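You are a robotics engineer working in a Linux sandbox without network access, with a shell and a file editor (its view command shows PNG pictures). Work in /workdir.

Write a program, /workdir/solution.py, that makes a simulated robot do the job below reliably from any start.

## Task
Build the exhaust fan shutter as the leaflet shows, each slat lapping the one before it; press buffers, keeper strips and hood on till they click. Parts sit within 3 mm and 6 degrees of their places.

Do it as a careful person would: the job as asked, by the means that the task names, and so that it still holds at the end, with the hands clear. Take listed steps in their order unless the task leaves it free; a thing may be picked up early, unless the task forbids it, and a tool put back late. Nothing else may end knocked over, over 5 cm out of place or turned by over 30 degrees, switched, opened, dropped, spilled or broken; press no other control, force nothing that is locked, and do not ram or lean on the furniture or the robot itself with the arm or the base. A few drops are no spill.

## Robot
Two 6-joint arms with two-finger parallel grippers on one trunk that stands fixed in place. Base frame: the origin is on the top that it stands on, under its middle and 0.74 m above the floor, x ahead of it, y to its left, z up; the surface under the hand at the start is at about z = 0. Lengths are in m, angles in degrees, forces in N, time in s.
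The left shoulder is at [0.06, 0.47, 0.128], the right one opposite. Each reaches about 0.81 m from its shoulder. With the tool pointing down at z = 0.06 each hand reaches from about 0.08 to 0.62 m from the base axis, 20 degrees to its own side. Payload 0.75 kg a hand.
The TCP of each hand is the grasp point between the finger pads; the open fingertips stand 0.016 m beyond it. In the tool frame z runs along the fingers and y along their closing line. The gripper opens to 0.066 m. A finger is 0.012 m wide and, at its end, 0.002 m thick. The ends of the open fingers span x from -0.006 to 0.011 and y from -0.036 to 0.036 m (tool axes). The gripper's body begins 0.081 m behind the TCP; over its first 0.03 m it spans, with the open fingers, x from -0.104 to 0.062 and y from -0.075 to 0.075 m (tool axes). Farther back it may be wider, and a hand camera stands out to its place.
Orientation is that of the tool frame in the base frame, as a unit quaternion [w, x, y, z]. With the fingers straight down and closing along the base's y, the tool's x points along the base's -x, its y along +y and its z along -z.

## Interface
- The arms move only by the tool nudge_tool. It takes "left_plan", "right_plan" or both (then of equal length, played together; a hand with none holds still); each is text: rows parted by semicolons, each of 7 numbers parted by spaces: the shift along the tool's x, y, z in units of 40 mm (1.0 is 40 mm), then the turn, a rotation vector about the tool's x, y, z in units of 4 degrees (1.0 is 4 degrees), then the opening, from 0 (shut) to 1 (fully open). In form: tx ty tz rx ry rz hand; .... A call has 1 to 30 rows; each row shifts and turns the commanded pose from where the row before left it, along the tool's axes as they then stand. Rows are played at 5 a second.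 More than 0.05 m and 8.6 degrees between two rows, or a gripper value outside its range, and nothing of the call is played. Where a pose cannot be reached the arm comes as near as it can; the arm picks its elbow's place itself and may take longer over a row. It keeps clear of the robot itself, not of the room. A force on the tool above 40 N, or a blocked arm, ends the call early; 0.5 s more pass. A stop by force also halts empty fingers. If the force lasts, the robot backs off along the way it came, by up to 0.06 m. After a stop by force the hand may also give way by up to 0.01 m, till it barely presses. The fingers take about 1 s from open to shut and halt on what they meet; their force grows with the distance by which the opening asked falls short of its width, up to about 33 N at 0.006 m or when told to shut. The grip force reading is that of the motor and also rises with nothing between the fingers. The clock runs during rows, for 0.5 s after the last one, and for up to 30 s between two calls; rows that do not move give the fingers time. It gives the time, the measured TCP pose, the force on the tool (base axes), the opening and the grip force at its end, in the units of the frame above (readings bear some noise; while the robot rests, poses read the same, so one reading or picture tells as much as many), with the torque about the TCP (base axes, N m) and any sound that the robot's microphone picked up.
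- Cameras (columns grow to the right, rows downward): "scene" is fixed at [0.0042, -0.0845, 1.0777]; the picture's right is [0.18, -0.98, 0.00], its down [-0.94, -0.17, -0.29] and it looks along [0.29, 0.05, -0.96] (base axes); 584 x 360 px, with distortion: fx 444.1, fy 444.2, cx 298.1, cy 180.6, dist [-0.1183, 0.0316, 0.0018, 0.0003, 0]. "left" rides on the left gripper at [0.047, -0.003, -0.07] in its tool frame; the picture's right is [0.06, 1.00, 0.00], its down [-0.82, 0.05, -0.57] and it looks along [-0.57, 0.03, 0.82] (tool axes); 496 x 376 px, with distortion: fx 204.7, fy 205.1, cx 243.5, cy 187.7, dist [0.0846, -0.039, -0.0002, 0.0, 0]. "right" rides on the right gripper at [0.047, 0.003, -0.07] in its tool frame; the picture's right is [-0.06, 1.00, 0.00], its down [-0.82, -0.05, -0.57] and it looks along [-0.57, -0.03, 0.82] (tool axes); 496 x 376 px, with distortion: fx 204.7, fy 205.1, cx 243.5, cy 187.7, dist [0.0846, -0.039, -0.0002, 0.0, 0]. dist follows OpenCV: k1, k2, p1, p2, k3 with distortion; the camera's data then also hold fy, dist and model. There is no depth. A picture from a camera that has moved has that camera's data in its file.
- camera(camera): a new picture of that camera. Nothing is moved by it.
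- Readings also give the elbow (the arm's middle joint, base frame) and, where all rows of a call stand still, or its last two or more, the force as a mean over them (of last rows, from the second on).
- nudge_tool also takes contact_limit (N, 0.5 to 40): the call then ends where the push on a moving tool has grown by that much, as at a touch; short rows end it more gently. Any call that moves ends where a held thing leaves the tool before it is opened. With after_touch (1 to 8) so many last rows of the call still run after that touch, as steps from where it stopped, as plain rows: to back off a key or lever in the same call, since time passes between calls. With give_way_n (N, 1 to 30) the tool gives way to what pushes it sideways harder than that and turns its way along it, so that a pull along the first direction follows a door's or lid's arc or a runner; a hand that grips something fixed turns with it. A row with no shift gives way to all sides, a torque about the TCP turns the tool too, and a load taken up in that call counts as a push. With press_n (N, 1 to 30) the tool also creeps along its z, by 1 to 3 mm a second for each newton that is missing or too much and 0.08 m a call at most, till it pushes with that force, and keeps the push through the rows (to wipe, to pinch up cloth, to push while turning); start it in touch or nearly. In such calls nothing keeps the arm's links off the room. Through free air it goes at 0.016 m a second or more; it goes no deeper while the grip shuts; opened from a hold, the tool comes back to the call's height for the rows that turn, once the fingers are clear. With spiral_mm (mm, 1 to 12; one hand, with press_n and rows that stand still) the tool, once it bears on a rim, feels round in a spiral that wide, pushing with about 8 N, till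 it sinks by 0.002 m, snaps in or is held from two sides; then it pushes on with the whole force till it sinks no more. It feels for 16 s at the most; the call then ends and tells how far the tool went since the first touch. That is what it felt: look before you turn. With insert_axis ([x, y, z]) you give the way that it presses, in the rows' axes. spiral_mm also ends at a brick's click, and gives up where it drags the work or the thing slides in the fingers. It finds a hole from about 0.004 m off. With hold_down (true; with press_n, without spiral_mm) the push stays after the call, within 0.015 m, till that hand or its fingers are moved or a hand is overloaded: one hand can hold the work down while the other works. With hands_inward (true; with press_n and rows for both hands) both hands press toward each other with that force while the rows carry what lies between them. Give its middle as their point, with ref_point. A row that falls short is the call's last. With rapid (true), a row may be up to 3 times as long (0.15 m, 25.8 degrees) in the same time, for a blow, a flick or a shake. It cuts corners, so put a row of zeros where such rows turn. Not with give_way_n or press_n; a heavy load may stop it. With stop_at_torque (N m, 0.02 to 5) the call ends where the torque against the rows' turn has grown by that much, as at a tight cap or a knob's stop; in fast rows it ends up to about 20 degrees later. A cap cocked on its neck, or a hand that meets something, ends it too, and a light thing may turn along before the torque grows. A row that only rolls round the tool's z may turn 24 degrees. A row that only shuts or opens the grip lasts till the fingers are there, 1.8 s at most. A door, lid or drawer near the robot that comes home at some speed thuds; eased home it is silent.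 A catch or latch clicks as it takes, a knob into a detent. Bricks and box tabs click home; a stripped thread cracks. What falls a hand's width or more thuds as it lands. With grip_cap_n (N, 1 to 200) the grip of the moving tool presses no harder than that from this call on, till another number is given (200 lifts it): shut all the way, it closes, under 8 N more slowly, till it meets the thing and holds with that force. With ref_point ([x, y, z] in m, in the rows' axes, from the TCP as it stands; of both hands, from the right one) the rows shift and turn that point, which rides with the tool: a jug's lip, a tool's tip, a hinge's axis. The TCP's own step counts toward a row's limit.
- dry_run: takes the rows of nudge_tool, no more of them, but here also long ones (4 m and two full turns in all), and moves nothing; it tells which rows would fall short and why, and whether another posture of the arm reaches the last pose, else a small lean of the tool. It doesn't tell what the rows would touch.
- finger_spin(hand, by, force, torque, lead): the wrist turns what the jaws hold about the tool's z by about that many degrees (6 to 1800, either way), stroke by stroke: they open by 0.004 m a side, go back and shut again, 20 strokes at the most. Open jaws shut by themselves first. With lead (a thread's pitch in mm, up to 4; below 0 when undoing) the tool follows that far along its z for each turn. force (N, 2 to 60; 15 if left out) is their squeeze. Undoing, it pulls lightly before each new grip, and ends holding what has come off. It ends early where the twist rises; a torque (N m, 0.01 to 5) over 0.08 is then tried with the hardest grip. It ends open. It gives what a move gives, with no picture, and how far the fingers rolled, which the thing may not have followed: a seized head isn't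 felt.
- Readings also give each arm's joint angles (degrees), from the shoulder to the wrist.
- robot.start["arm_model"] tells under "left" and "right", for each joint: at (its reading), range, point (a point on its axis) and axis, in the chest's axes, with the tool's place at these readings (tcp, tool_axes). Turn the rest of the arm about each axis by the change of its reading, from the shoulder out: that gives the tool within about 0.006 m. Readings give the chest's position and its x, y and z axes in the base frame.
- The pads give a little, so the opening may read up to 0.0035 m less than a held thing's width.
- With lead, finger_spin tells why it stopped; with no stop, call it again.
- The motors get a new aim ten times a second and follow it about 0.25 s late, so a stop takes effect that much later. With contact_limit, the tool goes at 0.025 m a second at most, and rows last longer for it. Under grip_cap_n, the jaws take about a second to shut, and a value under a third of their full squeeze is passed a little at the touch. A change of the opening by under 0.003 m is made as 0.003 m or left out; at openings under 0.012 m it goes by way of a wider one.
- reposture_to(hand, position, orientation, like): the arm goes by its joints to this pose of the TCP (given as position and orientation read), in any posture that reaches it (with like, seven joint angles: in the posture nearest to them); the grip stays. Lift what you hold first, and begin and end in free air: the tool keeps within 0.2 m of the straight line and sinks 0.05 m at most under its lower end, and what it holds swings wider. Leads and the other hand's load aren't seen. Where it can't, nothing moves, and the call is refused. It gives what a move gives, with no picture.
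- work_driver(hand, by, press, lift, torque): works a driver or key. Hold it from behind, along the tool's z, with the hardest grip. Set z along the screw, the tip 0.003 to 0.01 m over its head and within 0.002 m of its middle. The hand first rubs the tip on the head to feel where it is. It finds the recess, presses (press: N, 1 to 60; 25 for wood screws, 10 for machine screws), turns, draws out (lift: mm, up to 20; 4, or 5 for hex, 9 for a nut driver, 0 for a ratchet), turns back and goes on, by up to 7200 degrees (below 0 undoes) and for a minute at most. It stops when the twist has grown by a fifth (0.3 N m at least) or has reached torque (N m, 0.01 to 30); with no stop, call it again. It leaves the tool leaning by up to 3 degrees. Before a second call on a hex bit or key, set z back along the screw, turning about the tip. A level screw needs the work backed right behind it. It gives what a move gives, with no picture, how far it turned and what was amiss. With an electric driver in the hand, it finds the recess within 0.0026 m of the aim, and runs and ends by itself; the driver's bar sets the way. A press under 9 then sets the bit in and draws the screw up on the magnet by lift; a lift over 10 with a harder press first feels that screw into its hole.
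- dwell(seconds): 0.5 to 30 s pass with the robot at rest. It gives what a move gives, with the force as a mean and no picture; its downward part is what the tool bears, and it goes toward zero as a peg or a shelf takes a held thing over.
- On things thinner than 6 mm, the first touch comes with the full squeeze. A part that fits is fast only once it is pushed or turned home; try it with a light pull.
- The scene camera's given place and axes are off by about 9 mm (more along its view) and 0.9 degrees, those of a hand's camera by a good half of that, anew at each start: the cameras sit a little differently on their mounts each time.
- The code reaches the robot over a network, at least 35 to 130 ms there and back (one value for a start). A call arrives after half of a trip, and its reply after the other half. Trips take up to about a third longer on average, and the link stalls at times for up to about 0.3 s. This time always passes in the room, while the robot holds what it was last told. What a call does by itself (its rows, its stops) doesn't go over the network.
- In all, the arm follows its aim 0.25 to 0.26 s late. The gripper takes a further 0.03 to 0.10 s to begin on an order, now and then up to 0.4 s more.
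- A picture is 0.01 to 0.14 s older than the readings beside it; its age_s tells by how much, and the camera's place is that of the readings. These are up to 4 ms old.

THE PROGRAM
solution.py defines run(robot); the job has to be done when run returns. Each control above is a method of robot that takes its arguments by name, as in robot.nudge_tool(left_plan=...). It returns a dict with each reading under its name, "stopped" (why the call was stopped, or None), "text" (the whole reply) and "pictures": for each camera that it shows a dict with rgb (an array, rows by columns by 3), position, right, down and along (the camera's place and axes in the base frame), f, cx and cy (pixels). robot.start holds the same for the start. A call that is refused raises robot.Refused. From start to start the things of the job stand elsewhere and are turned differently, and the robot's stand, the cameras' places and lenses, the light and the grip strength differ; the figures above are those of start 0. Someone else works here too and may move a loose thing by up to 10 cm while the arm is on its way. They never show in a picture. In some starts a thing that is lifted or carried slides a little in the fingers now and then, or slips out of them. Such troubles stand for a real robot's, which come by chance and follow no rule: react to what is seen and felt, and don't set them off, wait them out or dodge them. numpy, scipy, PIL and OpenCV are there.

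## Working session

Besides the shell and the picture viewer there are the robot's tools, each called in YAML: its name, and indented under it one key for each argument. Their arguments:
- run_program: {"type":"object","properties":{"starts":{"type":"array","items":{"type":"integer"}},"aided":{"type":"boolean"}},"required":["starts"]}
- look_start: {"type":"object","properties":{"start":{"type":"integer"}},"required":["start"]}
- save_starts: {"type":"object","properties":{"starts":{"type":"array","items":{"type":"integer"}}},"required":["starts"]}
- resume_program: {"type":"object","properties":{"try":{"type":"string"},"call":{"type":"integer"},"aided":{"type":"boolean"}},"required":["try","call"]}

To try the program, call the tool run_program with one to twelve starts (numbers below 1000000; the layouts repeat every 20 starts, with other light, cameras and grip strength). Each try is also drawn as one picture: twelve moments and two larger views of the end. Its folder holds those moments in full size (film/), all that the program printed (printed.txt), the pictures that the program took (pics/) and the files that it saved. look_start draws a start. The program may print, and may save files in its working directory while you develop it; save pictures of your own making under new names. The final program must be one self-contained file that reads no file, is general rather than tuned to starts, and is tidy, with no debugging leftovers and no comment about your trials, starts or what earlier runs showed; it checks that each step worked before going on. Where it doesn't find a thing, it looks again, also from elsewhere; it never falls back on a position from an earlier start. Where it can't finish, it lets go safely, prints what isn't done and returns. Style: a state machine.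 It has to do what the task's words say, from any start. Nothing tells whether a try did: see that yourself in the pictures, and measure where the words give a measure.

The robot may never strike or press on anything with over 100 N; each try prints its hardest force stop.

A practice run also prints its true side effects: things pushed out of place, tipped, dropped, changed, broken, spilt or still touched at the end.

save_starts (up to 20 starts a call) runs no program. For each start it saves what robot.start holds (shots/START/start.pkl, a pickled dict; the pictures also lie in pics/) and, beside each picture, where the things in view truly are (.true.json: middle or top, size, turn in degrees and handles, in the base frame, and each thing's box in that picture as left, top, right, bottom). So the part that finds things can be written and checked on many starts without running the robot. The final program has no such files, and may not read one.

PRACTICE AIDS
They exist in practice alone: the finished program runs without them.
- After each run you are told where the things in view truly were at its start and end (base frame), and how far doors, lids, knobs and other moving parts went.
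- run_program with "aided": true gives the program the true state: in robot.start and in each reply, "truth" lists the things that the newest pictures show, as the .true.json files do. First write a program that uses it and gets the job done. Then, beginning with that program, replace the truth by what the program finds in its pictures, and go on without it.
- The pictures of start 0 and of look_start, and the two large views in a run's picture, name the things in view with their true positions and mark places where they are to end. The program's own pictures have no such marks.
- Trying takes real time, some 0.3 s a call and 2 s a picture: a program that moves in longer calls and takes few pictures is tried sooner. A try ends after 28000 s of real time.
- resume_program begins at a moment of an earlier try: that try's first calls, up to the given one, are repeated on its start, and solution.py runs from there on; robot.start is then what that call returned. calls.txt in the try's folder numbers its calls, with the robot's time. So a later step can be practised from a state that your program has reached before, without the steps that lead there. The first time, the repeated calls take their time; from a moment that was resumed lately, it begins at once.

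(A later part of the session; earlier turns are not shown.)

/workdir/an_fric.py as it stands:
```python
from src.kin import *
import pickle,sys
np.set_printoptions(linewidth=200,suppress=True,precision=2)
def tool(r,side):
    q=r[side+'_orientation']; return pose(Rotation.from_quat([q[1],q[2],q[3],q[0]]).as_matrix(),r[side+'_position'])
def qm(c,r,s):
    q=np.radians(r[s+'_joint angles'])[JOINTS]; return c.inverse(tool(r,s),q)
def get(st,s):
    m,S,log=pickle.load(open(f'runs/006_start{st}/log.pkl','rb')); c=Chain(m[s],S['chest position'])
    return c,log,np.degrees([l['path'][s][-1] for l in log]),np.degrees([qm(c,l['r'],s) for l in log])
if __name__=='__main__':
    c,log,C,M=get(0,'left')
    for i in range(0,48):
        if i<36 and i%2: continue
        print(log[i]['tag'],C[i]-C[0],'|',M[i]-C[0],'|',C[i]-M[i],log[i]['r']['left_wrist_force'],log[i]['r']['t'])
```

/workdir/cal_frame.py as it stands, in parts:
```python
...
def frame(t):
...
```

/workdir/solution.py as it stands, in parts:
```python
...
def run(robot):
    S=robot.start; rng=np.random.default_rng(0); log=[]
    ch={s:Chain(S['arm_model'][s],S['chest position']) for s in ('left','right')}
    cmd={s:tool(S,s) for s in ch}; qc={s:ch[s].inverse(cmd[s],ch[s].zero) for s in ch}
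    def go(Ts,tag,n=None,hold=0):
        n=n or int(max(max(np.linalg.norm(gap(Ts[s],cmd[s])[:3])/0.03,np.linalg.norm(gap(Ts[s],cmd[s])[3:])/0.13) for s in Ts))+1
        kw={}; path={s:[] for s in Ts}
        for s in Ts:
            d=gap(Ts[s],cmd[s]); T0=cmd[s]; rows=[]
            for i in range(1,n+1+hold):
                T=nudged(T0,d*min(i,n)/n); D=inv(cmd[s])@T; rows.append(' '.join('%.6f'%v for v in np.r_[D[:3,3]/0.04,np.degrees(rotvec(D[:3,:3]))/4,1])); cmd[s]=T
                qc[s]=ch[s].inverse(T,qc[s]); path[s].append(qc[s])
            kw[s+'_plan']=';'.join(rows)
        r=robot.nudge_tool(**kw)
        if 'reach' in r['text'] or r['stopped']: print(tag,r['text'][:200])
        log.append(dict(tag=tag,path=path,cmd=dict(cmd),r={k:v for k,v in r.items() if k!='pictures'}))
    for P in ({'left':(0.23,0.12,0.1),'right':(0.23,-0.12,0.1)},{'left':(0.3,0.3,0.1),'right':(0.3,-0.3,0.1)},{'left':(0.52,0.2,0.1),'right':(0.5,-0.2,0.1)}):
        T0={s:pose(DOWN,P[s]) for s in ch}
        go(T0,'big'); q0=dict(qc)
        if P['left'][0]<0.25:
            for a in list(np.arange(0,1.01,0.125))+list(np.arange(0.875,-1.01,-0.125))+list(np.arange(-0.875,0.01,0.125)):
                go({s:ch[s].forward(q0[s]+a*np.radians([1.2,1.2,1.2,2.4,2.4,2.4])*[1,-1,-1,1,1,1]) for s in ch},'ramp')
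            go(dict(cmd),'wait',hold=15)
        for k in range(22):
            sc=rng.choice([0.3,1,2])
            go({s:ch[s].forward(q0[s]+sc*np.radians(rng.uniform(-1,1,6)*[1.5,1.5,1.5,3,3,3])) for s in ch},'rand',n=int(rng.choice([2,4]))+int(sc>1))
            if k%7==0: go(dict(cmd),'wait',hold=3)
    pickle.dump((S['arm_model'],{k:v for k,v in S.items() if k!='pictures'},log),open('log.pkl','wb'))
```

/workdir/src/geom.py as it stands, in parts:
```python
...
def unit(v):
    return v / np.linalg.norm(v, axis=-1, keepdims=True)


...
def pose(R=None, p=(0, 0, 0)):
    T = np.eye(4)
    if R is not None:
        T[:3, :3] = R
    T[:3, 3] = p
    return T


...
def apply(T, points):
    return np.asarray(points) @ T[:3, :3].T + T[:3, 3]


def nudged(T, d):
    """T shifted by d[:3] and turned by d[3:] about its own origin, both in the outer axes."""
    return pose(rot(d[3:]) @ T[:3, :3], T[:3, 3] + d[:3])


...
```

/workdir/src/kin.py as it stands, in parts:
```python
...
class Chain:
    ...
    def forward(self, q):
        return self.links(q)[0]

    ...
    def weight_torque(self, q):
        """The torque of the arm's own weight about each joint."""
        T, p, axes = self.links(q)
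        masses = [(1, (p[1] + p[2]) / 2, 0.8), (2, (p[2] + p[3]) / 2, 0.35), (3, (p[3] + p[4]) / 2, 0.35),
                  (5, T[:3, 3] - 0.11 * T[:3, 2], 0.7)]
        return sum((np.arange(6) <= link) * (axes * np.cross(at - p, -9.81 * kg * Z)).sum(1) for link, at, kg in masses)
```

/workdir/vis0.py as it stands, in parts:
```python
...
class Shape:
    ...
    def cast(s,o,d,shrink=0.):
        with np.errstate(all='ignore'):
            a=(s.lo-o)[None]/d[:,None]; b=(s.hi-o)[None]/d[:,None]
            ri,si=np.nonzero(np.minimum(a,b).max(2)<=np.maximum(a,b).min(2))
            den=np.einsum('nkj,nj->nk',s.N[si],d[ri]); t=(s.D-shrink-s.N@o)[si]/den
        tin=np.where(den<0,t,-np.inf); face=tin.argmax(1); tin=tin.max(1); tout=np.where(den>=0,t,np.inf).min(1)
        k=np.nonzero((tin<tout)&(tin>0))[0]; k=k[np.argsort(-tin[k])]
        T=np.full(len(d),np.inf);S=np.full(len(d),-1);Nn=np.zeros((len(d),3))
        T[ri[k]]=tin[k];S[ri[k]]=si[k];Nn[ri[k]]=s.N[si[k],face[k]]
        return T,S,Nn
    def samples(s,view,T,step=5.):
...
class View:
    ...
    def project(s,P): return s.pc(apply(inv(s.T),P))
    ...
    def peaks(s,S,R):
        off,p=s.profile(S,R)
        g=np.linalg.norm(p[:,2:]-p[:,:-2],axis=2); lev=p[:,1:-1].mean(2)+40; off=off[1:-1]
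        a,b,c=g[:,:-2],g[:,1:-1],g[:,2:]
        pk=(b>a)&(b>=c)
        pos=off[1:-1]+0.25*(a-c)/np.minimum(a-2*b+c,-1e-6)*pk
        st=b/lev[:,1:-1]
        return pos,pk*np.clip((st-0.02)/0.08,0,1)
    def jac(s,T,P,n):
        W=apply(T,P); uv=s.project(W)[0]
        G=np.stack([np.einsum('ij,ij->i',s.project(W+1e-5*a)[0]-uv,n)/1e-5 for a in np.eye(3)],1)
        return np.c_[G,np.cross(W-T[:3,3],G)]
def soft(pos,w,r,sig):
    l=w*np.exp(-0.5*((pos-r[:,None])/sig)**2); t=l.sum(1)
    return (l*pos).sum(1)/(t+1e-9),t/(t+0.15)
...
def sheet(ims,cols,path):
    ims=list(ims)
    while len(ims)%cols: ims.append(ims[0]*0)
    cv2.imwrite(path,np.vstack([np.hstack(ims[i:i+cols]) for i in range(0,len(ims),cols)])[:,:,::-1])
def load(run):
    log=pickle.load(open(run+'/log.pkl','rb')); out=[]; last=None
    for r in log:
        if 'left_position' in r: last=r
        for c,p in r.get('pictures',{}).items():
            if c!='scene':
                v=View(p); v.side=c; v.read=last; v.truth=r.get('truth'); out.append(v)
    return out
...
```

View /workdir/v/m.png

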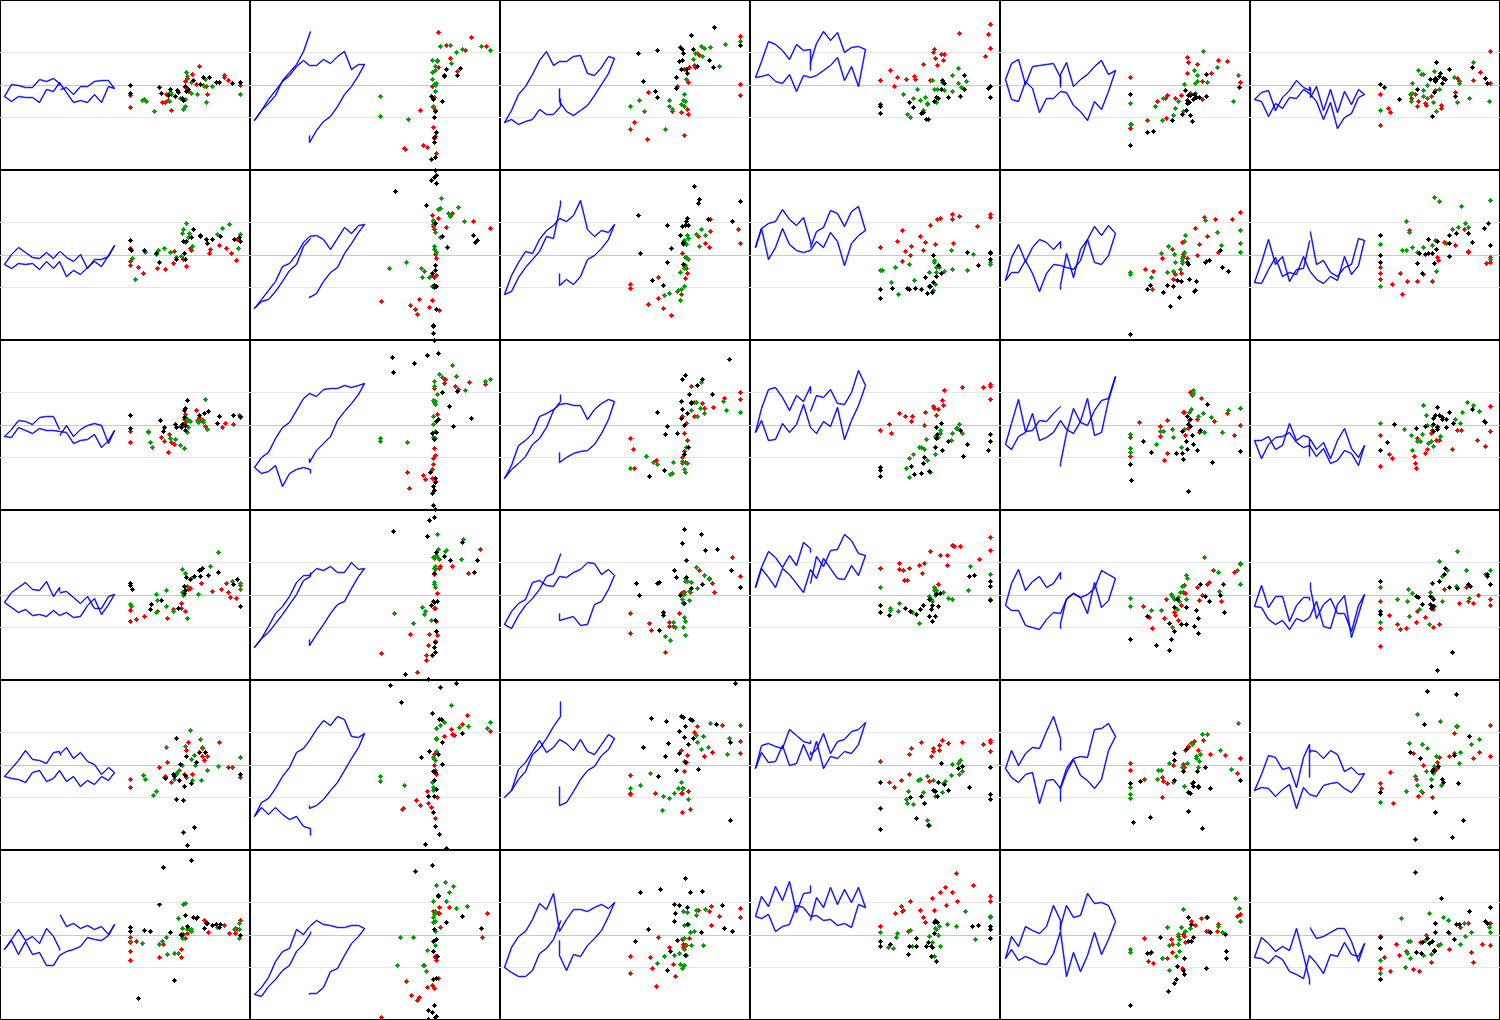

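```bash
cd /workdir; python3 - <<'E'
s=open('solution.py').read()
a=s.index("    for P in ("); b=s.index("    pickle.dump")
s=s[:a]+'''    P={'left':(0.23,0.12,0.1),'right':(0.23,-0.12,0.1)}
    go({s:pose(DOWN,P[s]) for s in ch},'big'); q0=dict(qc); A=np.radians([1.2,1.2,1.2,2.4,2.4,2.4])*[1,-1,-1,1,1,1]
    for k in range(6): go(dict(cmd),'zero')
    for a in np.arange(1,41)*0.02: go({s:ch[s].forward(q0[s]+a*A) for s in ch},'fine')
    for k in range(14): go({s:ch[s].forward(q0[s]+(2 if k%2 else -2)*A) for s in ch},'ab',n=3)
    for k in range(14): go({s:pose(DOWN,np.array(P[s])+[0,0,0.02*(k%2)]) for s in ch},'ud',n=4)
    for k in range(30): go({s:pose(DOWN,np.array(P[s])+[0,0,0.02-0.001*k]) for s in ch},'down',n=1)
'''+s[b:]
open('solution.py','w').write(s)
E
```

```text
(no output)
```

run_program:
  starts: [0]

```text
start 0: the program ran to its end; ended at 98 s after 105 calls; force stops 0; side effects: none; picture: runs/007_start0/film.png
truly, at the start (base frame, m): shutter frame middle [0.337, 0.089, 0.022], turned -85.0 degrees; shutter slat middle [0.242, 0.31, 0.024], turned -90.0 degrees; shutter slat middle [0.306, 0.31, 0.024], turned -90.0 degrees; shutter slat middle [0.37, 0.31, 0.024], turned -90.0 degrees; shutter slat middle [0.434, 0.31, 0.024], turned -90.0 degrees; shutter slat middle [0.498, 0.31, 0.024], turned -90.0 degrees; insect screen middle [0.327, -0.14, 0.024], turned -61.0 degrees; rubber buffer middle [0.462, -0.103, 0.015], turned -167.0 degrees; rubber buffer middle [0.285, -0.37, 0.006], turned -96.0 degrees; keeper strip middle [0.325, -0.267, 0.015], turned -90.0 degrees; keeper strip middle [0.327, -0.415, 0.011], turned -178.0 degrees; rain hood middle [0.472, -0.314, 0.016], turned -78.0 degrees; trim board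 middle [0.35, -0.205, 0.008], turned -90.0 degrees; slat board middle [0.37, 0.31, 0.011], turned -90.0 degrees; brown plug middle [0.525, -0.218, 0.006], turned 0.0 degrees; leaflet middle [0.635, 0.075, 0.133], turned -90.0 degrees
truly, at the end (base frame, m): shutter frame middle [0.337, 0.089, 0.022], turned -85.0 degrees; shutter slat middle [0.306, 0.31, 0.024], turned -90.0 degrees; shutter slat middle [0.37, 0.31, 0.024], turned -90.0 degrees; shutter slat middle [0.434, 0.31, 0.024], turned -90.0 degrees; shutter slat middle [0.498, 0.31, 0.024], turned -90.0 degrees; insect screen middle [0.327, -0.14, 0.024], turned -61.0 degrees; rubber buffer middle [0.462, -0.103, 0.015], turned -167.0 degrees; rubber buffer middle [0.285, -0.37, 0.006], turned -96.0 degrees; keeper strip middle [0.325, -0.267, 0.015], turned -90.0 degrees; keeper strip middle [0.327, -0.415, 0.011], turned -178.0 degrees; rain hood middle [0.472, -0.314, 0.016], turned -78.0 degrees; trim board middle [0.35, -0.205, 0.008], turned -90.0 degrees; slat board middle [0.37, 0.31, 0.011], turned -90.0 degrees; brown plug middle [0.525, -0.218, 0.006], turned 0.0 degrees; yellow plug middle [0.554, -0.218, 0.006], turned 0.0 degrees; brown lead middle [0.525, -0.345, 0.003]
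```

```bash
cd /workdir; sed -i 's#runs/006_start#runs/{RUN}_start#; s#^def get(st,s):#def get(st,s,RUN="006"):#' an_fric.py; python3 - <<'E'
from an_fric import *
c,log,C,M=get(0,'left','007')
for i in range(len(log)):
    t=log[i]['tag']
    if t=='fine' and i>30: continue
    if t in('ab','ud') and i%2: continue
    print(t,(M[i]-C[0]) if t in('fine','zero') else C[i]-M[i],gap(tool(log[i]['r'],'left'),log[i]['cmd']['left'])*[1e3,1e3,1e3,57.3,57.3,57.3])
E
```

```text
big [-0.02  0.71 -0.01  0.12 -0.14  0.05] [ 0.1   0.3   4.8  -0.46 -0.34 -0.11]
zero [ 0.01 -0.67  0.05 -0.12  0.06 -0.06] [ 0.2   0.3   4.3  -0.46 -0.34 -0.11]
zero [ 0.   -0.72  0.14 -0.12  0.02  0.05] [ 0.1   0.6   4.2  -0.46 -0.34 -0.  ]
zero [ 0.01 -0.73  0.19 -0.12 -0.03  0.05] [ 0.    0.7   4.   -0.46 -0.34 -0.  ]
zero [ 0.05 -0.67  0.13 -0.17  0.08  0.11] [-0.1   0.7   3.9  -0.34 -0.34  0.  ]
zero [ 0.04 -0.67  0.17 -0.17  0.04  0.11] [-0.1   0.8   3.7  -0.34 -0.34  0.  ]
zero [ 0.04 -0.66  0.19 -0.17  0.    0.11] [-0.1   0.8   3.5  -0.34 -0.34  0.  ]
fine [ 0.04 -0.66  0.24 -0.17 -0.04  0.1 ] [ 0.2   1.02  3.02 -0.32 -0.38 -0.04]
fine [ 0.04 -0.65  0.25 -0.17 -0.06  0.1 ] [ 0.49  1.13  2.64 -0.3  -0.42 -0.08]
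fine [ 0.08 -0.65  0.27 -0.17 -0.08  0.15] [ 0.49  1.15  2.26 -0.29 -0.46 -0.13]
fine [ 0.07 -0.64  0.26 -0.17 -0.08  0.13] [ 0.89  1.27  1.98 -0.27 -0.5  -0.17]
fine [ 0.07 -0.64  0.26 -0.17 -0.08  0.13] [ 1.19  1.38  1.7  -0.25 -0.55 -0.21]
fine [ 0.1  -0.68  0.31 -0.17 -0.09  0.17] [ 1.18  1.6   1.42 -0.23 -0.59 -0.25]
fine [ 0.17 -0.57  0.25 -0.12  0.02  0.21] [ 0.88  1.51  0.74 -0.09 -0.51 -0.29]
fine [ 0.26 -0.57  0.22 -0.17  0.15  0.32] [ 0.68  1.73  0.56  0.04 -0.55 -0.33]
fine [ 0.22 -0.55  0.19  0.11  0.15  0.52] [ 0.48  1.44  0.28 -0.05 -0.36 -0.03]
fine [ 0.22 -0.54  0.16  0.11  0.18  0.53] [ 0.78  1.45  0.1  -0.04 -0.4  -0.07]
fine [ 0.23 -0.53  0.14  0.11  0.18  0.53] [ 1.08  1.47 -0.18 -0.02 -0.44 -0.11]
fine [ 0.25 -0.55  0.15  0.05  0.3   0.58] [ 1.18  1.98 -0.36  0.12 -0.48 -0.16]
fine [ 0.25 -0.53  0.1   0.05  0.32  0.57] [ 1.58  1.99 -0.55  0.14 -0.52 -0.2 ]
fine [ 0.39 -0.56  0.12  0.05  0.33  0.71] [ 0.98  1.81 -0.73  0.16 -0.56 -0.24]
fine [ 0.39 -0.57  0.11  0.05  0.35  0.83] [ 1.28  1.92 -0.91  0.17 -0.61 -0.16]
fine [ 0.39 -0.53  0.01  0.33  0.4   0.73] [ 0.88  1.33 -0.99  0.08 -0.42 -0.2 ]
fine [ 0.4  -0.49 -0.09  0.33  0.73  0.85] [ 0.88  1.94 -0.97  0.33 -0.34 -0.13]
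fine [ 0.4  -0.48 -0.13  0.33  0.76  0.86] [ 1.18  1.96 -1.15  0.34 -0.38 -0.17]
fine [ 0.41 -0.47 -0.16  0.33  0.78  0.86] [ 1.48  1.97 -1.34  0.36 -0.42 -0.21]
fine [ 0.45 -0.46 -0.18  0.33  0.79  0.9 ] [ 1.58  1.88 -1.62  0.38 -0.46 -0.25]
fine [ 0.57 -0.49 -0.14  0.39  0.93  1.34] [ 0.68  2.19 -1.9   0.52 -0.39  0.05]
fine [ 0.55 -0.54 -0.21  0.45  0.94  1.42] [ 1.09  2.   -1.48  0.42 -0.43  0.12]
fine [ 0.57 -0.5  -0.28  0.39  1.08  1.46] [ 1.39  2.21 -1.67  0.56 -0.47  0.08]
fine [ 0.65 -0.49 -0.36  0.45  1.3   1.52] [ 0.89  2.32 -1.65  0.69 -0.4   0.04]
ab [-0.13 -0.81 -0.43  0.65  0.   -0.23] [ 0.27  2.62 -7.7   1.39 -0.07 -0.09]
ab [-0.02 -0.66 -0.45  0.4   0.14  0.18] [ 0.37  2.22 -6.8   1.04  0.03 -0.31]
ab [-0.26 -0.46 -0.9   0.66  0.38 -0.13] [-0.93  3.32 -7.7   1.16 -0.19 -0.31]
ab [-0.16 -1.01 -0.6   0.55  0.58  0.03] [ 0.27  1.42 -9.9   1.16 -0.08 -0.31]
ab [ 0.13 -0.69 -0.67  0.72  0.24  0.36] [ 1.97  3.72 -8.1   1.27 -0.19 -0.43]
ab [-0.35 -0.5  -0.75  0.86  0.12 -0.29] [-0.93  3.52 -7.3   1.39 -0.3  -0.32]
ab [-0.22 -0.49 -0.92  0.55  0.39 -0.16] [-1.03  3.32 -8.    1.16 -0.08 -0.2 ]
ud [-0.14 -0.72 -0.49  0.31  0.08 -0.24] [-1.    2.2  -7.3   1.15  0.23  0.  ]
ud [-0.12 -0.72 -0.43  0.42  0.07 -0.14] [-0.4   2.2  -7.    1.15  0.11 -0.11]
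ud [-0.03 -0.66 -0.74  0.31  0.27 -0.02] [-0.6   3.1  -8.1   1.15  0.23 -0.11]
ud [-0.04 -0.68 -0.41  0.31 -0.04 -0.03] [-0.4   2.5  -6.6   1.15  0.23 -0.11]
ud [-0.04 -0.7  -0.32  0.37  0.04 -0.16] [ 0.1   1.9  -6.3   1.03  0.11  0.  ]
ud [-0.02 -0.63 -0.4   0.26 -0.   -0.1 ] [-0.3   2.3  -6.2   1.03  0.23  0.  ]
ud [-0.   -0.76 -0.37  0.31  0.   -0.11] [ 0.    2.3  -7.    1.15  0.23  0.  ]
down [ 0.01 -0.74 -0.3   0.31 -0.09 -0.09] [ 0.1   2.3  -6.5   1.15  0.23  0.  ]
down [-0.   -0.66 -0.17  0.31 -0.3  -0.1 ] [ 0.    2.3  -5.3   1.15  0.23  0.  ]
down [-0.02 -0.56 -0.07  0.37 -0.35 -0.14] [ 0.2   2.   -4.1   1.03  0.11  0.  ]
down [ 0.   -0.46  0.03  0.31 -0.44 -0.1 ] [ 0.3   1.8  -3.    0.92  0.11  0.  ]
down [ 0.   -0.39  0.17  0.26 -0.3  -0.08] [ 0.7   0.6  -1.8   0.57 -0.    0.  ]
down [-0.   -0.24  0.25  0.27 -0.27 -0.09] [ 0.9   0.1  -0.4   0.34 -0.11  0.  ]
down [-0.06 -0.23  0.42  0.38 -0.4  -0.18] [ 1.1  -0.3   0.5   0.34 -0.23  0.  ]
down [-0.06 -0.14  0.5   0.38 -0.57 -0.19] [ 1.   -0.2   1.5   0.34 -0.23  0.  ]
down [-0.1  -0.11  0.56  0.43 -0.5  -0.24] [ 1.2  -0.7   2.    0.23 -0.34  0.  ]
down [-0.05 -0.    0.53  0.33 -0.38 -0.16] [ 1.3  -1.    2.6   0.   -0.34  0.  ]
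down [-0.04  0.03  0.61  0.38 -0.59 -0.17] [ 1.4  -0.6   3.2   0.11 -0.34  0.  ]
down [-0.04  0.15  0.44  0.33 -0.44 -0.15] [ 1.1  -0.4   3.2   0.   -0.34  0.  ]
down [-0.03  0.22  0.34  0.33 -0.42 -0.14] [ 1.    0.    3.2   0.   -0.34  0.  ]
down [-0.02  0.24  0.32  0.28 -0.31 -0.12] [ 1.   -0.3   3.2  -0.11 -0.34  0.  ]
down [ 0.01  0.3   0.34  0.22 -0.28 -0.07] [ 1.1  -0.5   3.7  -0.23 -0.34 -0.  ]
down [-0.03  0.37  0.33  0.33 -0.29 -0.15] [ 1.2  -0.4   4.1  -0.23 -0.46  0.  ]
down [-0.03  0.42  0.41  0.33 -0.43 -0.15] [ 1.2  -0.4   4.9  -0.23 -0.46  0.  ]
down [-0.02  0.4   0.32  0.34 -0.32 -0.14] [ 1.2  -0.3   4.3  -0.23 -0.46  0.  ]
down [-0.01  0.45  0.35  0.34 -0.4  -0.14] [ 1.2  -0.2   4.8  -0.23 -0.46  0.  ]
down [-0.04  0.48  0.46  0.34 -0.53 -0.16] [ 1.1  -0.4   5.5  -0.23 -0.46  0.  ]
down [-0.05  0.47  0.49  0.28 -0.45 -0.15] [ 1.1  -0.9   5.6  -0.34 -0.46 -0.  ]
down [-0.05  0.57  0.41  0.28 -0.48 -0.04] [ 0.9  -0.5   5.9  -0.34 -0.46 -0.11]
down [-0.01  0.57  0.4   0.28 -0.46 -0.  ] [ 1.1  -0.4   5.8  -0.34 -0.46 -0.11]
down [-0.01  0.65  0.35  0.28 -0.49  0.  ] [ 1.   -0.1   6.1  -0.34 -0.46 -0.11]
down [-0.01  0.44  0.41  0.28 -0.34 -0.01] [ 1.3  -0.8   5.   -0.34 -0.46 -0.11]
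down [-0.01  0.44  0.52  0.28 -0.45 -0.01] [ 1.4  -1.    5.5  -0.34 -0.46 -0.11]
down [-0.01  0.52  0.51  0.23 -0.42  0.01] [ 1.3  -1.2   6.   -0.46 -0.46 -0.11]
down [ 0.    0.46  0.55  0.23 -0.4   0.03] [ 1.5  -1.4   5.8  -0.46 -0.46 -0.11]
down [-0.02  0.46  0.35  0.28 -0.3  -0.02] [ 1.2  -0.7   4.8  -0.34 -0.46 -0.11]
down [ 0.01  0.55  0.35  0.23 -0.28  0.04] [ 1.3  -0.8   5.4  -0.46 -0.46 -0.11]
```

```bash
cd /workdir; python3 - <<'E'
from src.kin import *
import pickle
np.set_printoptions(linewidth=200,suppress=True,precision=4)
def tool(r,side):
    q=r[side+'_orientation']; return pose(Rotation.from_quat([q[1],q[2],q[3],q[0]]).as_matrix(),r[side+'_position'])
for s in (0,1,2,5,9,13):
    d=pickle.load(open(f'shots/{s}/start.pkl','rb')); p=d['pictures']['left']
    M=inv(tool(d,'left'))@pose(np.c_[p['right'],p['down'],p['along']],p['position']); print(s,M[:3,3],M[:3,2],M[:3,0],p['f'],p['cx'],p['cy'],p['dist'],d['chest position'],d['left_position'])
print(p['right'].tolist(),p['position'].tolist())
from vis0 import load
Ts,th=pickle.load(open('fT3.pkl','rb')); print({k:round(v,2) for k,v in th.items()})
E
```

```text
0 [ 0.0474 -0.0032 -0.07  ] [-0.5731  0.0336  0.8188] [0.0591 0.9982 0.0005] 204.7 243.5 187.7 [ 0.0846 -0.039  -0.0002  0.      0.    ] [-0.0001, -0.0, 0.128] [0.3675, 0.1972, 0.2197]
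1 [ 0.0476 -0.0023 -0.0702] [-0.574   0.0345  0.8181] [ 0.0596  0.9983 -0.0002] 204.7 243.5 187.7 [ 0.0846 -0.039  -0.0002  0.      0.    ] [0.0002, -0.0, 0.128] [0.3483, 0.0519, 0.2189]
2 [ 0.0476 -0.0027 -0.0702] [-0.5729  0.0342  0.819 ] [ 0.0592  0.9982 -0.0004] 204.7 243.5 187.7 [ 0.0846 -0.039  -0.0002  0.      0.    ] [0.0001, 0.0, 0.1278] [0.3419, 0.0843, 0.2192]
5 [ 0.0472 -0.0031 -0.0701] [-0.574   0.0346  0.8182] [ 0.0592  0.9982 -0.0006] 204.7 243.5 187.7 [ 0.0846 -0.039  -0.0002  0.      0.    ] [-0.0, 0.0002, 0.128] [0.3434, 0.0809, 0.2198]
9 [ 0.047  -0.0028 -0.0701] [-0.5744  0.0351  0.8178] [ 0.0599  0.9982 -0.0008] 204.7 243.5 187.7 [ 0.0846 -0.039  -0.0002  0.      0.    ] [0.0, 0.0001, 0.128] [0.3187, 0.1512, 0.2205]
13 [ 0.0468 -0.0033 -0.07  ] [-0.5734  0.0355  0.8185] [0.0623 0.9981 0.0005] 204.7 243.5 187.7 [ 0.0846 -0.039  -0.0002  0.      0.    ] [-0.0, 0.0, 0.128] [0.3264, 0.1338, 0.2206]
[-0.0563, 0.9984, 0.012] [0.2801, 0.1299, 0.2909]
{'xi': np.float64(70.13), 'xo': np.float64(90.07), 'xf': np.float64(106.13), 'zf': np.float64(2.14), 'yo': 96, 'yis': np.float64(70.31), 'yih': np.float64(74.21), 'H': np.float64(33.07), 'Hs': np.float64(17.8), 'xl': np.float64(63.33), 'zl': np.float64(2.64), 'xp': np.float64(82.35), 'p0': np.float64(-46.03), 'pitch': np.float64(28.08), 'wt': np.float64(4.88), 'wb': np.float64(2.99), 'zc': np.float64(28.61), 'zp': np.float64(24.59), 'kx': np.float64(81.11), 'ky': np.float64(80.23), 'kr': np.float64(2.74), 'kz': np.float64(42.78), 'hx': np.float64(45.12), 'hy': np.float64(86.31), 'hr': np.float64(2.74), 'hz': np.float64(42.46), 'bx': np.float64(39.8), 'by': np.float64(-79.38), 'br': np.float64(2.04), 'bz': np.float64(25.55), 'ox': np.float64(98.26), 'oy': np.float64(80.1), 'orr': np.float64(2.71)}
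```

```bash
cd /workdir; python3 - <<'E'
from cal_frame import *
np.set_printoptions(linewidth=200,suppress=True,precision=4)
Ts,th=pickle.load(open('fT3.pkl','rb')); sh=frame(th)
for V,TT in ((load('runs/005_start7')[2:12],Ts[:10]),(load('runs/004_start0')[14:],Ts[10:])):
    x=np.zeros(4); K0=V[0].K.copy(); c0=V[0].c.copy(); d0=V[0].dist.copy()
    def setx(v,x): v.K=K0*(1+x[0]); v.c=c0+x[1:3]; v.dist=d0+np.r_[x[3],0,0,0,0]
    for it in range(6):
        H=np.eye(4)*1e-6; g=np.zeros(4); keep=[]
        for i,v in enumerate(V):
            setx(v,x); S=sh.samples(v,TT[i],2.5); pos,w=v.peaks(S,4); J=v.jac(TT[i],S['P'],S['n']); Jt=[]
            for k in range(4):
                setx(v,x+np.eye(4)[k]*1e-4); Jt.append(((v.project(apply(TT[i],S['P']))[0]-S['uv'])*S['n']).sum(1)/1e-4)
            setx(v,x); Jt=np.array(Jt).T; m,q=soft(pos,w,np.zeros(len(J)),0.8)
            A=(J.T*q)@J+np.eye(6); B=(J.T*q)@Jt; a=(J.T*q)@m
            H+=(Jt.T*q)@Jt-B.T@np.linalg.solve(A,B); g+=(Jt.T*q)@m-B.T@np.linalg.solve(A,a); keep.append((A,B,a))
        d=np.linalg.solve(H,g); x+=d
        for i,k in enumerate(keep): TT[i]=nudged(TT[i],np.linalg.solve(k[0],k[2]-k[1]@d))
    print(x,np.sqrt(np.diag(np.linalg.inv(H))))
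log=pickle.load(open('runs/005_start7/log.pkl','rb'))
from kin0 import tool
V=load('runs/005_start7')
for s in('left','right'):
    M=np.array([(inv(tool(v.read,s))@v.T) for v in V[2:] if v.side==s]); print(M.mean(0),M.std(0)[:3,3])
E
```

```text
[ 0.0029 -0.4132 -0.2634 -0.0001] [0.0013 0.0993 0.2053 0.0009]
[ 0.0005 -0.4915 -0.2329 -0.0003] [0.0014 0.1199 0.2285 0.0004]
[[ 0.06 -0.82 -0.57  0.05]
 [ 1.    0.05  0.03 -0.  ]
 [-0.   -0.57  0.82 -0.07]
 [ 0.    0.    0.    1.  ]] [0. 0. 0.]
[[-0.06 -0.82 -0.57  0.05]
 [ 1.   -0.05 -0.03  0.  ]
 [-0.   -0.57  0.82 -0.07]
 [ 0.    0.    0.    1.  ]] [0. 0. 0.]
```

```bash
cd /workdir; python3 - <<'E'
from an_fric import *
for j in range(6):
  out=[]
  for st,s in [(a,b) for a in (0,7,12) for b in ('left','right')]:
    c,log,C,M=get(st,s); A=[];y=[]
    for i in range(36,len(log) if st!=12 else 88):
        if log[i]['tag']!='rand': continue
        d=M[i,j]-M[i-1,j]
        if abs(d)<0.3 or np.sign(d)!=np.sign(C[i,j]-C[i-1,j]): continue
        reg=0 if i<61 else 1 if i<88 else 2
        A.append(np.r_[np.eye(3)[reg],np.sign(d)*np.eye(3)[reg]]); y.append(C[i,j]-M[i,j])
    A=np.array(A); x=np.linalg.solve(A.T@A+1e-3*np.eye(6),A.T@y); out.append(np.r_[x,np.std(A@x-y)])
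  print('joint',j,'tau',np.array([c.weight_torque(np.radians(C[i]))[j] for i in (35,62,89)]),'\n',np.array(out))
E
```

```text
joint 0 tau [0. 0. 0.] 
 [[-0.1  -0.16 -0.02  0.16  0.08  0.08  0.09]
 [-0.02  0.13  0.15  0.11  0.16  0.11  0.11]
 [-0.09 -0.06  0.07  0.15  0.16  0.07  0.09]
 [-0.11  0.07  0.12  0.18  0.2   0.13  0.14]
 [-0.06 -0.06  0.    0.12  0.13  0.    0.17]
 [-0.05 -0.04  0.    0.15  0.12  0.    0.1 ]]
joint 1 tau [4.98 3.27 7.1 ] 
 [[-0.17  0.06 -0.79  0.68  0.46  0.97  0.15]
 [-0.15  0.22 -0.71  0.64  0.45  0.94  0.09]
 [-0.1   0.24 -0.7   0.74  0.48  0.97  0.12]
 [-0.22  0.2  -0.43  0.71  0.49  0.99  0.14]
 [-0.01  0.2   0.    0.57  0.45  0.    0.1 ]
 [-0.36  0.14  0.    0.6   0.46  0.    0.18]]
joint 2 tau [2.99 2.87 3.22] 
 [[-0.1   0.07  0.31  0.43  0.44  0.19  0.21]
 [-0.17 -0.16  0.39  0.46  0.45  0.37  0.22]
 [-0.06 -0.17  0.17  0.39  0.46  0.46  0.2 ]
 [-0.11 -0.15  0.27  0.4   0.42  0.22  0.21]
 [-0.01 -0.01  0.    0.36  0.41  0.    0.16]
 [-0.05 -0.08  0.    0.38  0.28  0.    0.17]]
joint 3 tau [-0.03  0.04  0.01] 
 [[ 0.36 -0.12 -0.24  0.24  0.16  0.17  0.13]
 [ 0.32 -0.22 -0.29  0.19  0.09  0.23  0.12]
 [ 0.27 -0.3  -0.47  0.22  0.2   0.21  0.13]
 [ 0.52 -0.04 -0.04  0.15  0.13  0.18  0.13]
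 [ 0.13 -0.34  0.    0.18  0.19  0.    0.19]
 [ 0.48  0.04  0.    0.17  0.1   0.    0.14]]
joint 4 tau [ 0.03 -0.06 -0.01] 
 [[-0.09 -0.15 -0.39  0.21  0.25  0.22  0.2 ]
 [ 0.06  0.05 -0.43  0.3   0.21  0.19  0.2 ]
 [-0.05 -0.01 -0.34  0.17  0.22  0.18  0.21]
 [-0.07  0.1  -0.34  0.24  0.23  0.16  0.2 ]
 [ 0.01 -0.01  0.    0.2   0.23  0.    0.18]
 [-0.03  0.02  0.    0.2   0.23  0.    0.15]]
joint 5 tau [ 0. -0. -0.] 
 [[-0.14 -0.06  0.02  0.16  0.01  0.07  0.17]
 [-0.11  0.29  0.13  0.18  0.18  0.13  0.22]
 [-0.29  0.02 -0.03  0.14  0.12  0.12  0.17]
 [-0.26  0.08  0.06  0.17  0.21  0.16  0.17]
 [-0.01  0.17  0.    0.25  0.22  0.    0.28]
 [-0.21 -0.1   0.    0.11  0.15  0.    0.19]]
```

```bash
cd /workdir; cat > src/shape.py <<'E'
from src.geom import *
from types import SimpleNamespace


def prism(axis, low, high, profile, tint):
    """A convex profile, given in the two axes that follow `axis`, drawn out along it. Lengths are in mm."""
    profile = np.array(profile, float)
    n = len(profile)
    corners = np.zeros((2 * n, 3))
    corners[:, [(axis + 1) % 3, (axis + 2) % 3]] = np.tile(profile, (2, 1))
    corners[:, axis] = np.repeat(sorted((low, high)), n)
    corners *= MM
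    along, i = np.eye(3)[axis], np.arange(n)
    normals = unit(np.cross(corners[(i + 1) % n] - corners[i], along))
    normals *= np.sign(((corners[i] - corners.mean(0)) * normals).sum(1))[:, None]
    normals = np.vstack([normals, -along, along])
    edges = np.vstack([np.c_[i, (i + 1) % n, i, [n] * n], np.c_[n + i, n + (i + 1) % n, i, [n + 1] * n],
                       np.c_[i, n + i, i, (i - 1) % n]])
    return SimpleNamespace(corners=corners, normals=normals, levels=(corners @ normals.T).max(0), edges=edges, tint=tint)


def box(x0, x1, y0, y1, z0, z1, tint):
    return prism(2, z0, z1, [(x0, y0), (x1, y0), (x1, y1), (x0, y1)], tint)


def rod(axis, low, high, a, b, radius, tint, sides=12):
    angle = np.arange(sides) * 2 * np.pi / sides
    radius *= (1 + 1 / np.cos(np.pi / sides)) / 2
    return prism(axis, low, high, np.c_[a + radius * np.cos(angle), b + radius * np.sin(angle)], tint)


class Shape:
    """A thing's form as a union of convex solids, with what is needed to foretell its edges in a picture."""

    def __init__(self, solids):
        faces = max(len(s.levels) for s in solids)
        self.tint = solids[0].tint
        self.tints = np.array([s.tint for s in solids] + [""])
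        self.normals = np.array([np.resize(s.normals, (faces, 3)) for s in solids])
        self.levels = np.array([np.resize(s.levels, faces) for s in solids])
        self.corners = np.vstack([s.corners for s in solids])
        self.low = np.array([s.corners.min(0) for s in solids])
        self.high = np.array([s.corners.max(0) for s in solids])
        self.heads, self.tails = (np.vstack([s.corners[s.edges[:, k]] for s in solids]) for k in (0, 1))
        self.faces = [np.vstack([s.normals[s.edges[:, k]] for s in solids]) for k in (2, 3)]
        self.owner = np.concatenate([[i] * len(s.edges) for i, s in enumerate(solids)])

    def cast(self, eye, rays, shrink=0.0):
        """For each ray: how far along it the shape is met, which solid is met, and the normal there."""
        with np.errstate(all="ignore"):
            a, b = (self.low + min(shrink, 0) - eye) / rays[:, None], (self.high - min(shrink, 0) - eye) / rays[:, None]
            ray, solid = np.nonzero(np.minimum(a, b).max(2) <= np.maximum(a, b).min(2))
            slope = np.einsum("nkj,nj->nk", self.normals[solid], rays[ray])
            reach = (self.levels - shrink - self.normals @ eye)[solid] / slope
        enter = np.where(slope < 0, reach, -np.inf)
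        face, enter, leave = enter.argmax(1), enter.max(1), np.where(slope >= 0, reach, np.inf).min(1)
        hits = np.nonzero((enter < leave) & (enter > 0))[0]
        hits = hits[np.argsort(-enter[hits])]
        depth, met, normal = np.full(len(rays), 9.0), np.full(len(rays), -1), np.zeros((len(rays), 3))
        depth[ray[hits]], met[ray[hits]] = enter[hits], solid[hits]
        normal[ray[hits]] = self.normals[solid[hits], face[hits]]
        return depth, met, normal

    def edges(self, eye, spacing):
        """Points on the edges that show from `eye`, about `spacing` radians apart.

        Returns the points, the way across each edge (one radian long, outward at a rim), and whether it is a rim:
        a place where the shape's own tint ends."""
        front = [((eye - self.heads) * n).sum(1) > 0 for n in self.faces]
        sharp = (self.faces[0] * self.faces[1]).sum(1) < 0.8
        edge = np.nonzero((front[0] != front[1]) | (front[0] & front[1] & sharp))[0]
        span, sight = self.tails - self.heads, (self.tails + self.heads) / 2 - eye
        angle = (np.linalg.norm(np.cross(span, sight), axis=1) / (sight * sight).sum(1))[edge]
        count = np.floor(angle / spacing + edge * 0.618 % 1).astype(int)
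        edge = np.repeat(edge, count)
        share = (np.arange(len(edge)) - np.repeat(np.cumsum(count) - count, count) + 0.5) / np.repeat(count, count)
        points = self.heads[edge] + span[edge] * share[:, None]
        rays = points - eye
        across = unit(np.cross(rays, span[edge])) * np.linalg.norm(rays, axis=1)[:, None]
        sides = [rays - 0.003 * across, rays + 0.003 * across]
        (depth0, met0, normal0), (depth1, met1, normal1) = (self.cast(eye, s) for s in sides)
        step = np.abs(((sides[0] * depth0[:, None] - sides[1] * depth1[:, None]) * normal0).sum(1)) > 1.2 * MM
        tint0, tint1 = self.tints[met0], self.tints[met1]
        shows = (self.cast(eye, rays, 0.05 * MM)[0] > 0.998) & ((met0 == self.owner[edge]) | (met1 == self.owner[edge]))
        shows &= ((normal0 * normal1).sum(1) < 0.8) | step | (tint0 != tint1)
        rim = (tint0 == self.tint) != (tint1 == self.tint)
        across[tint0 != self.tint] *= -1
        self.last = (edge[shows], share[shows])  #DEV
        return points[shows], across[shows], rim[shows]
E
cat > src/view.py <<'E'
from src.shape import *

MAT_COLOUR = np.array([105.0, 120.0, 98.0])


def ramp(x, zero, one):
    return np.clip((x - zero) / (one - zero), 0, 1)


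def colour_gain(rgb):
    """The factors that bring a camera's colours to those in which the tints below are given."""
    pixels = cv2.blur(rgb, (3, 3))[::3, ::3].reshape(-1, 3) + 1.0
    red, blue = np.log(pixels[:, 0] / pixels[:, 1]), np.log(pixels[:, 2] / pixels[:, 1])
    mat = (red < -0.05) & (red > -0.28) & (blue < -0.05) & (blue > -0.35) & (pixels[:, 1] > 60)
    return MAT_COLOUR / np.median(pixels[mat], 0) if mat.sum() > 300 else np.ones(3)


class View:
    """One picture of a hand's camera. Points and poses here are in the camera's own axes."""

    def __init__(self, picture, gain):
        self.rgb = picture["rgb"]
        self.focal = np.array([picture["f"], picture["fy"]])
        self.centre = np.array([picture["cx"], picture["cy"]]) - 0.5
        self.dist = np.array(picture["dist"], float)
        self.image = cv2.GaussianBlur((self.rgb * gain).astype(np.float32), (0, 0), 0.6)
        self.free = np.zeros(self.rgb.shape[:2], np.uint8)
        self.free[3:-3, 3:-3] = 1
        self.maps = {}

    def project(self, points):
        x, y = (points[..., k] / np.maximum(points[..., 2], 1e-4) for k in (0, 1))
        r2 = np.minimum(x * x + y * y, 2.8)
        k1, k2, p1, p2, k3 = self.dist
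        gain = 1 + r2 * (k1 + r2 * (k2 + r2 * k3)) + 2 * p1 * np.clip(y, -2, 2) + 2 * p2 * np.clip(x, -2, 2)
        pixels = np.stack([x * gain + p2 * r2, y * gain + p1 * r2], -1) * self.focal + self.centre
        return np.where(points[..., 2:] > 0.005, np.clip(pixels, -5000, 5000), -5000)

    def rays(self, pixels):
        K = np.array([[self.focal[0], 0, self.centre[0]], [0, self.focal[1], self.centre[1]], [0, 0, 1]])
        flat = cv2.undistortPointsIter(np.array(pixels, float).reshape(-1, 1, 2), K, self.dist, None, None, (3, 30, 1e-9))
        return np.c_[flat[:, 0], np.ones(len(flat))]

    def hide(self, polygon):
        cv2.fillPoly(self.free, [np.round(self.project(polygon)).astype(np.int32)], 0)

    @staticmethod
    def read(image, pixels, method=cv2.INTER_LINEAR):
        if pixels.size == 0:
            return np.zeros(pixels.shape[:-1] + image.shape[2:])
        grid = pixels.astype(np.float32).reshape(len(pixels), -1, 2)
        return cv2.remap(image, grid, None, method).reshape(pixels.shape[:-1] + image.shape[2:])

    def shows(self, pixels):
        return self.read(self.free, pixels, cv2.INTER_NEAREST) > 0

    def tint(self, name, blur=0.0):
        """How well each pixel fits a tint, from 0 to 1."""
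        if (name, blur) not in self.maps:
            r, g, b = np.moveaxis(self.image, 2, 0)
            red, blue = np.log((r + 8) / (g + 8)), np.log((b + 8) / (g + 8))
            if blur:
                found = cv2.GaussianBlur(self.tint(name), (0, 0), blur)
            elif name == "pale":
                found = ramp(red, -0.07, -0.02) * ramp(red, 0.19, 0.13) * ramp(g, 50, 75)
            elif name == "dark":
                found = ramp(red, -0.10, -0.05) * ramp(red, 0.2, 0.13) * ramp(g, 115, 85) * ramp(blue, -0.22, -0.15)
            elif name == "black":
                found = ramp(g, 75, 50)
            elif name == "green":
                found = ramp(red, -0.24, -0.36)
            elif name == "red":
                found = ramp(red, 0.45, 0.75) * ramp(blue, -0.42, -0.3)
            else:
                found = ramp(red, 0.12, 0.18) * ramp(blue, -0.25, -0.33)
            self.maps[name, blur] = found.astype(np.float32)
        return self.maps[name, blur]

    def edges(self, shape, T, blockers, spacing=4.0):
        """The edge points of a shape at T that nothing hides, in the shape's own axes."""
        points, across, rim = shape.edges(inv(T)[:3, 3], spacing / self.focal[0])
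        seen = self.shows(self.project(apply(T, points)))
        for other, place in blockers:
            eye = inv(place)[:3, 3]
            seen &= other.cast(eye, apply(inv(place) @ T, points) - eye, -0.7 * MM)[0] > 1
        return points[seen], across[seen] / self.focal[0], rim[seen]

    def search(self, shape, T, spread, blockers, rng):
        """A few shifts of T, drawn within the covariance `spread`, at which the rims part the tint from the rest."""
        points, across, rim = self.edges(shape, T, blockers)
        picks = rng.permutation(np.nonzero(rim)[0])[:90]
        if len(picks) < 8:
            return []
        points, across = points[picks] @ T[:3, :3].T, across[picks] @ T[:3, :3].T
        root = np.linalg.cholesky(spread + 1e-12 * np.eye(6))
        draws = rng.normal(size=(1500, 6)) * rng.uniform(0.3, 1.5, (1500, 1))
        jac = self.jacobian(T, points @ T[:3, :3], across @ T[:3, :3])[0] @ root
        for blur in (4.0, 3.0, 2.0, 1.2, 1.2):
            shifts = draws @ root.T
            turned = Rotation.from_rotvec(shifts[:, 3:]).as_matrix().transpose(0, 2, 1)
            inner, outer = (self.project((points + s * (blur + 0.5) * across) @ turned + (T[:3, 3] + shifts[:, None, :3]))
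                            for s in (-1, 1))
            image = self.tint(shape.tint, blur * 0.7)
            contrast = (self.read(image, inner) - self.read(image, outer)) * (self.shows(inner) & self.shows(outer))
            best = np.argsort(0.006 * (draws ** 2).sum(1) - contrast.mean(1))
            kept = []
            for draw in draws[best[:150]]:
                if all(np.abs(jac @ (draw - other)).mean() > 0.7 * blur for other in kept) and len(kept) < 10:
                    kept.append(draw)
            local = np.linalg.cholesky(np.linalg.inv(jac.T @ jac / len(jac) / (0.6 * blur) ** 2 + 6 * np.eye(6)))
            draws = np.vstack([kept] + [k + rng.normal(size=(n, 6)) @ local.T * rng.uniform(0.3, 1, (n, 1))
                                        for k, n in zip(kept, (200, 120, 80) + (40,) * 7)])
        return [root @ draw for draw in kept[:3]]

    def jacobian(self, T, points, across):
        """How each edge moves across itself (px) as T is nudged; also its pixels and its normals there."""
        at = apply(T, points)
        pixels = self.project(at)
        along = unit(self.project(at + 1e-4 * unit(np.cross(at, across @ T[:3, :3].T))) - pixels)
        normals = along[:, ::-1] * (1, -1)
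        normals *= np.sign(((self.project(at + across @ T[:3, :3].T) - pixels) * normals).sum(1))[:, None]
        slope = np.stack([((self.project(at + 1e-5 * axis) - pixels) * normals).sum(1) / 1e-5 for axis in (X, Y, Z)], 1)
        return np.c_[slope, np.cross(at - T[:3, 3], slope)], pixels, normals

    def steps(self, pixels, normals, rim, tint, reach):
        """Where along each normal the colour makes a step, and how likely each step is the edge sought."""
        offsets = np.arange(-reach - 1, reach + 1.01, 0.5)
        line = pixels[:, None] + normals[:, None] * offsets[:, None]
        colours = sum(self.read(self.image, line + k * normals[:, None, ::-1] * (1, -1), cv2.INTER_CUBIC) for k in (-1, 0, 1)) / 3
        slope = np.linalg.norm(colours[:, 2:] - colours[:, :-2], axis=2)
        before, here, after = slope[:, :-2], slope[:, 1:-1], slope[:, 2:]
        peak = (here > before) & (here >= after) & self.shows(line[:, 2:-2])
        where = offsets[2:-2] + peak * 0.25 * (before - after) / np.minimum(before - 2 * here + after, -1e-6)
        weight = peak * ramp(here / (colours[:, 2:-2].mean(2) + 40), 0.025, 0.11)
        inside = self.read(self.tint(tint), line[:, 2:-2] - 1.8 * normals[:, None])
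        return where, weight * np.where(rim[:, None], 0.15 + 0.85 * inside, 1)

    def refine(self, shape, T0, spread, blockers, shift):
        """Pulls the shape's edges, from T0 nudged by `shift`, onto the picture's."""
        T, prior = nudged(T0, shift), np.linalg.inv(spread + 1e-12 * np.eye(6))
        for widths in ((2.5, 2.0, 1.5, 1.2), (1.2, 1.0, 0.8, 0.8)):
            points, across, rim = self.edges(shape, T, blockers, shape.spacing)
            if len(points) < 8:
                return None
            jac, pixels, normals = self.jacobian(T, points, across)
            where, weight = self.steps(pixels, normals, rim, shape.tint, 2 * widths[0] + 1)
            step, pull = np.zeros(6), prior @ gap(T0, T)
            for width in widths:
                like = weight * np.exp(-0.5 * ((where - (jac @ step)[:, None]) / width) ** 2)
                total = like.sum(1)
                found, trust = (like * where).sum(1) / (total + 1e-9), total / (total + 0.15)
                weighted = jac.T * trust / max(1, len(jac) / 60) / (0.6 * width) ** 2
                step = np.linalg.solve(weighted @ jac + prior, weighted @ found + pull)
            alone = step + np.linalg.solve(weighted @ jac + 0.02 * prior, weighted @ (found - jac @ step))
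            T, measured = nudged(T, step), nudged(T, alone)
        miss = gap(T, T0)
        inside = self.read(self.tint(shape.tint), pixels + normals * (jac @ step - 2)[:, None])
        return SimpleNamespace(T=T, measured=measured, information=weighted @ jac, count=len(jac), match=trust.mean(),
                               rims=trust[rim].mean() if rim.any() else 0.0, colour=inside[rim].mean() if rim.any() else 0.0,
                               strain=np.sqrt(miss @ prior @ miss))

    def fit(self, shape, T, spread, blockers=()):
        """The pose near T, within the covariance `spread`, at which the shape best explains the picture; or None."""
        shifts = [np.zeros(6)]
        if np.sqrt(np.trace(spread[:3, :3]) + 0.08 ** 2 * np.trace(spread[3:, 3:])) / T[2, 3] * self.focal[0] > 2:
            shifts += self.search(shape, T, spread, blockers, np.random.default_rng(0))
        fits = [f for f in (self.refine(shape, T, spread, blockers, s) for s in shifts) if f]
        return max(fits, key=lambda f: f.match + f.rims + f.colour - 0.01 * f.strain ** 2, default=None)
E
python3 - <<'E'
from src.view import *
import pickle
log=pickle.load(open('runs/005_start7/log.pkl','rb'))
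P=[(c,p) for r in log for c,p in r.get('pictures',{}).items() if c!='scene']
g={c:colour_gain(log[0]['pictures'][c]['rgb']) for c in('left','right')}
ims=[]
for i in (2,15,29,38,49,-1):
    v=View(P[i][1],g[P[i][0]]); im=np.zeros(v.rgb.shape)
    for n,c in (('pale',(255,255,255)),('dark',(0,0,255)),('green',(0,255,0)),('red',(255,0,0)),('wood',(110,70,0))): im+=v.tint(n)[...,None]*c
    ims.append(np.clip(im,0,255).astype(np.uint8))
from vis0 import sheet
sheet(ims,3,'v/m.png')
E
```

```text
(no output)
```

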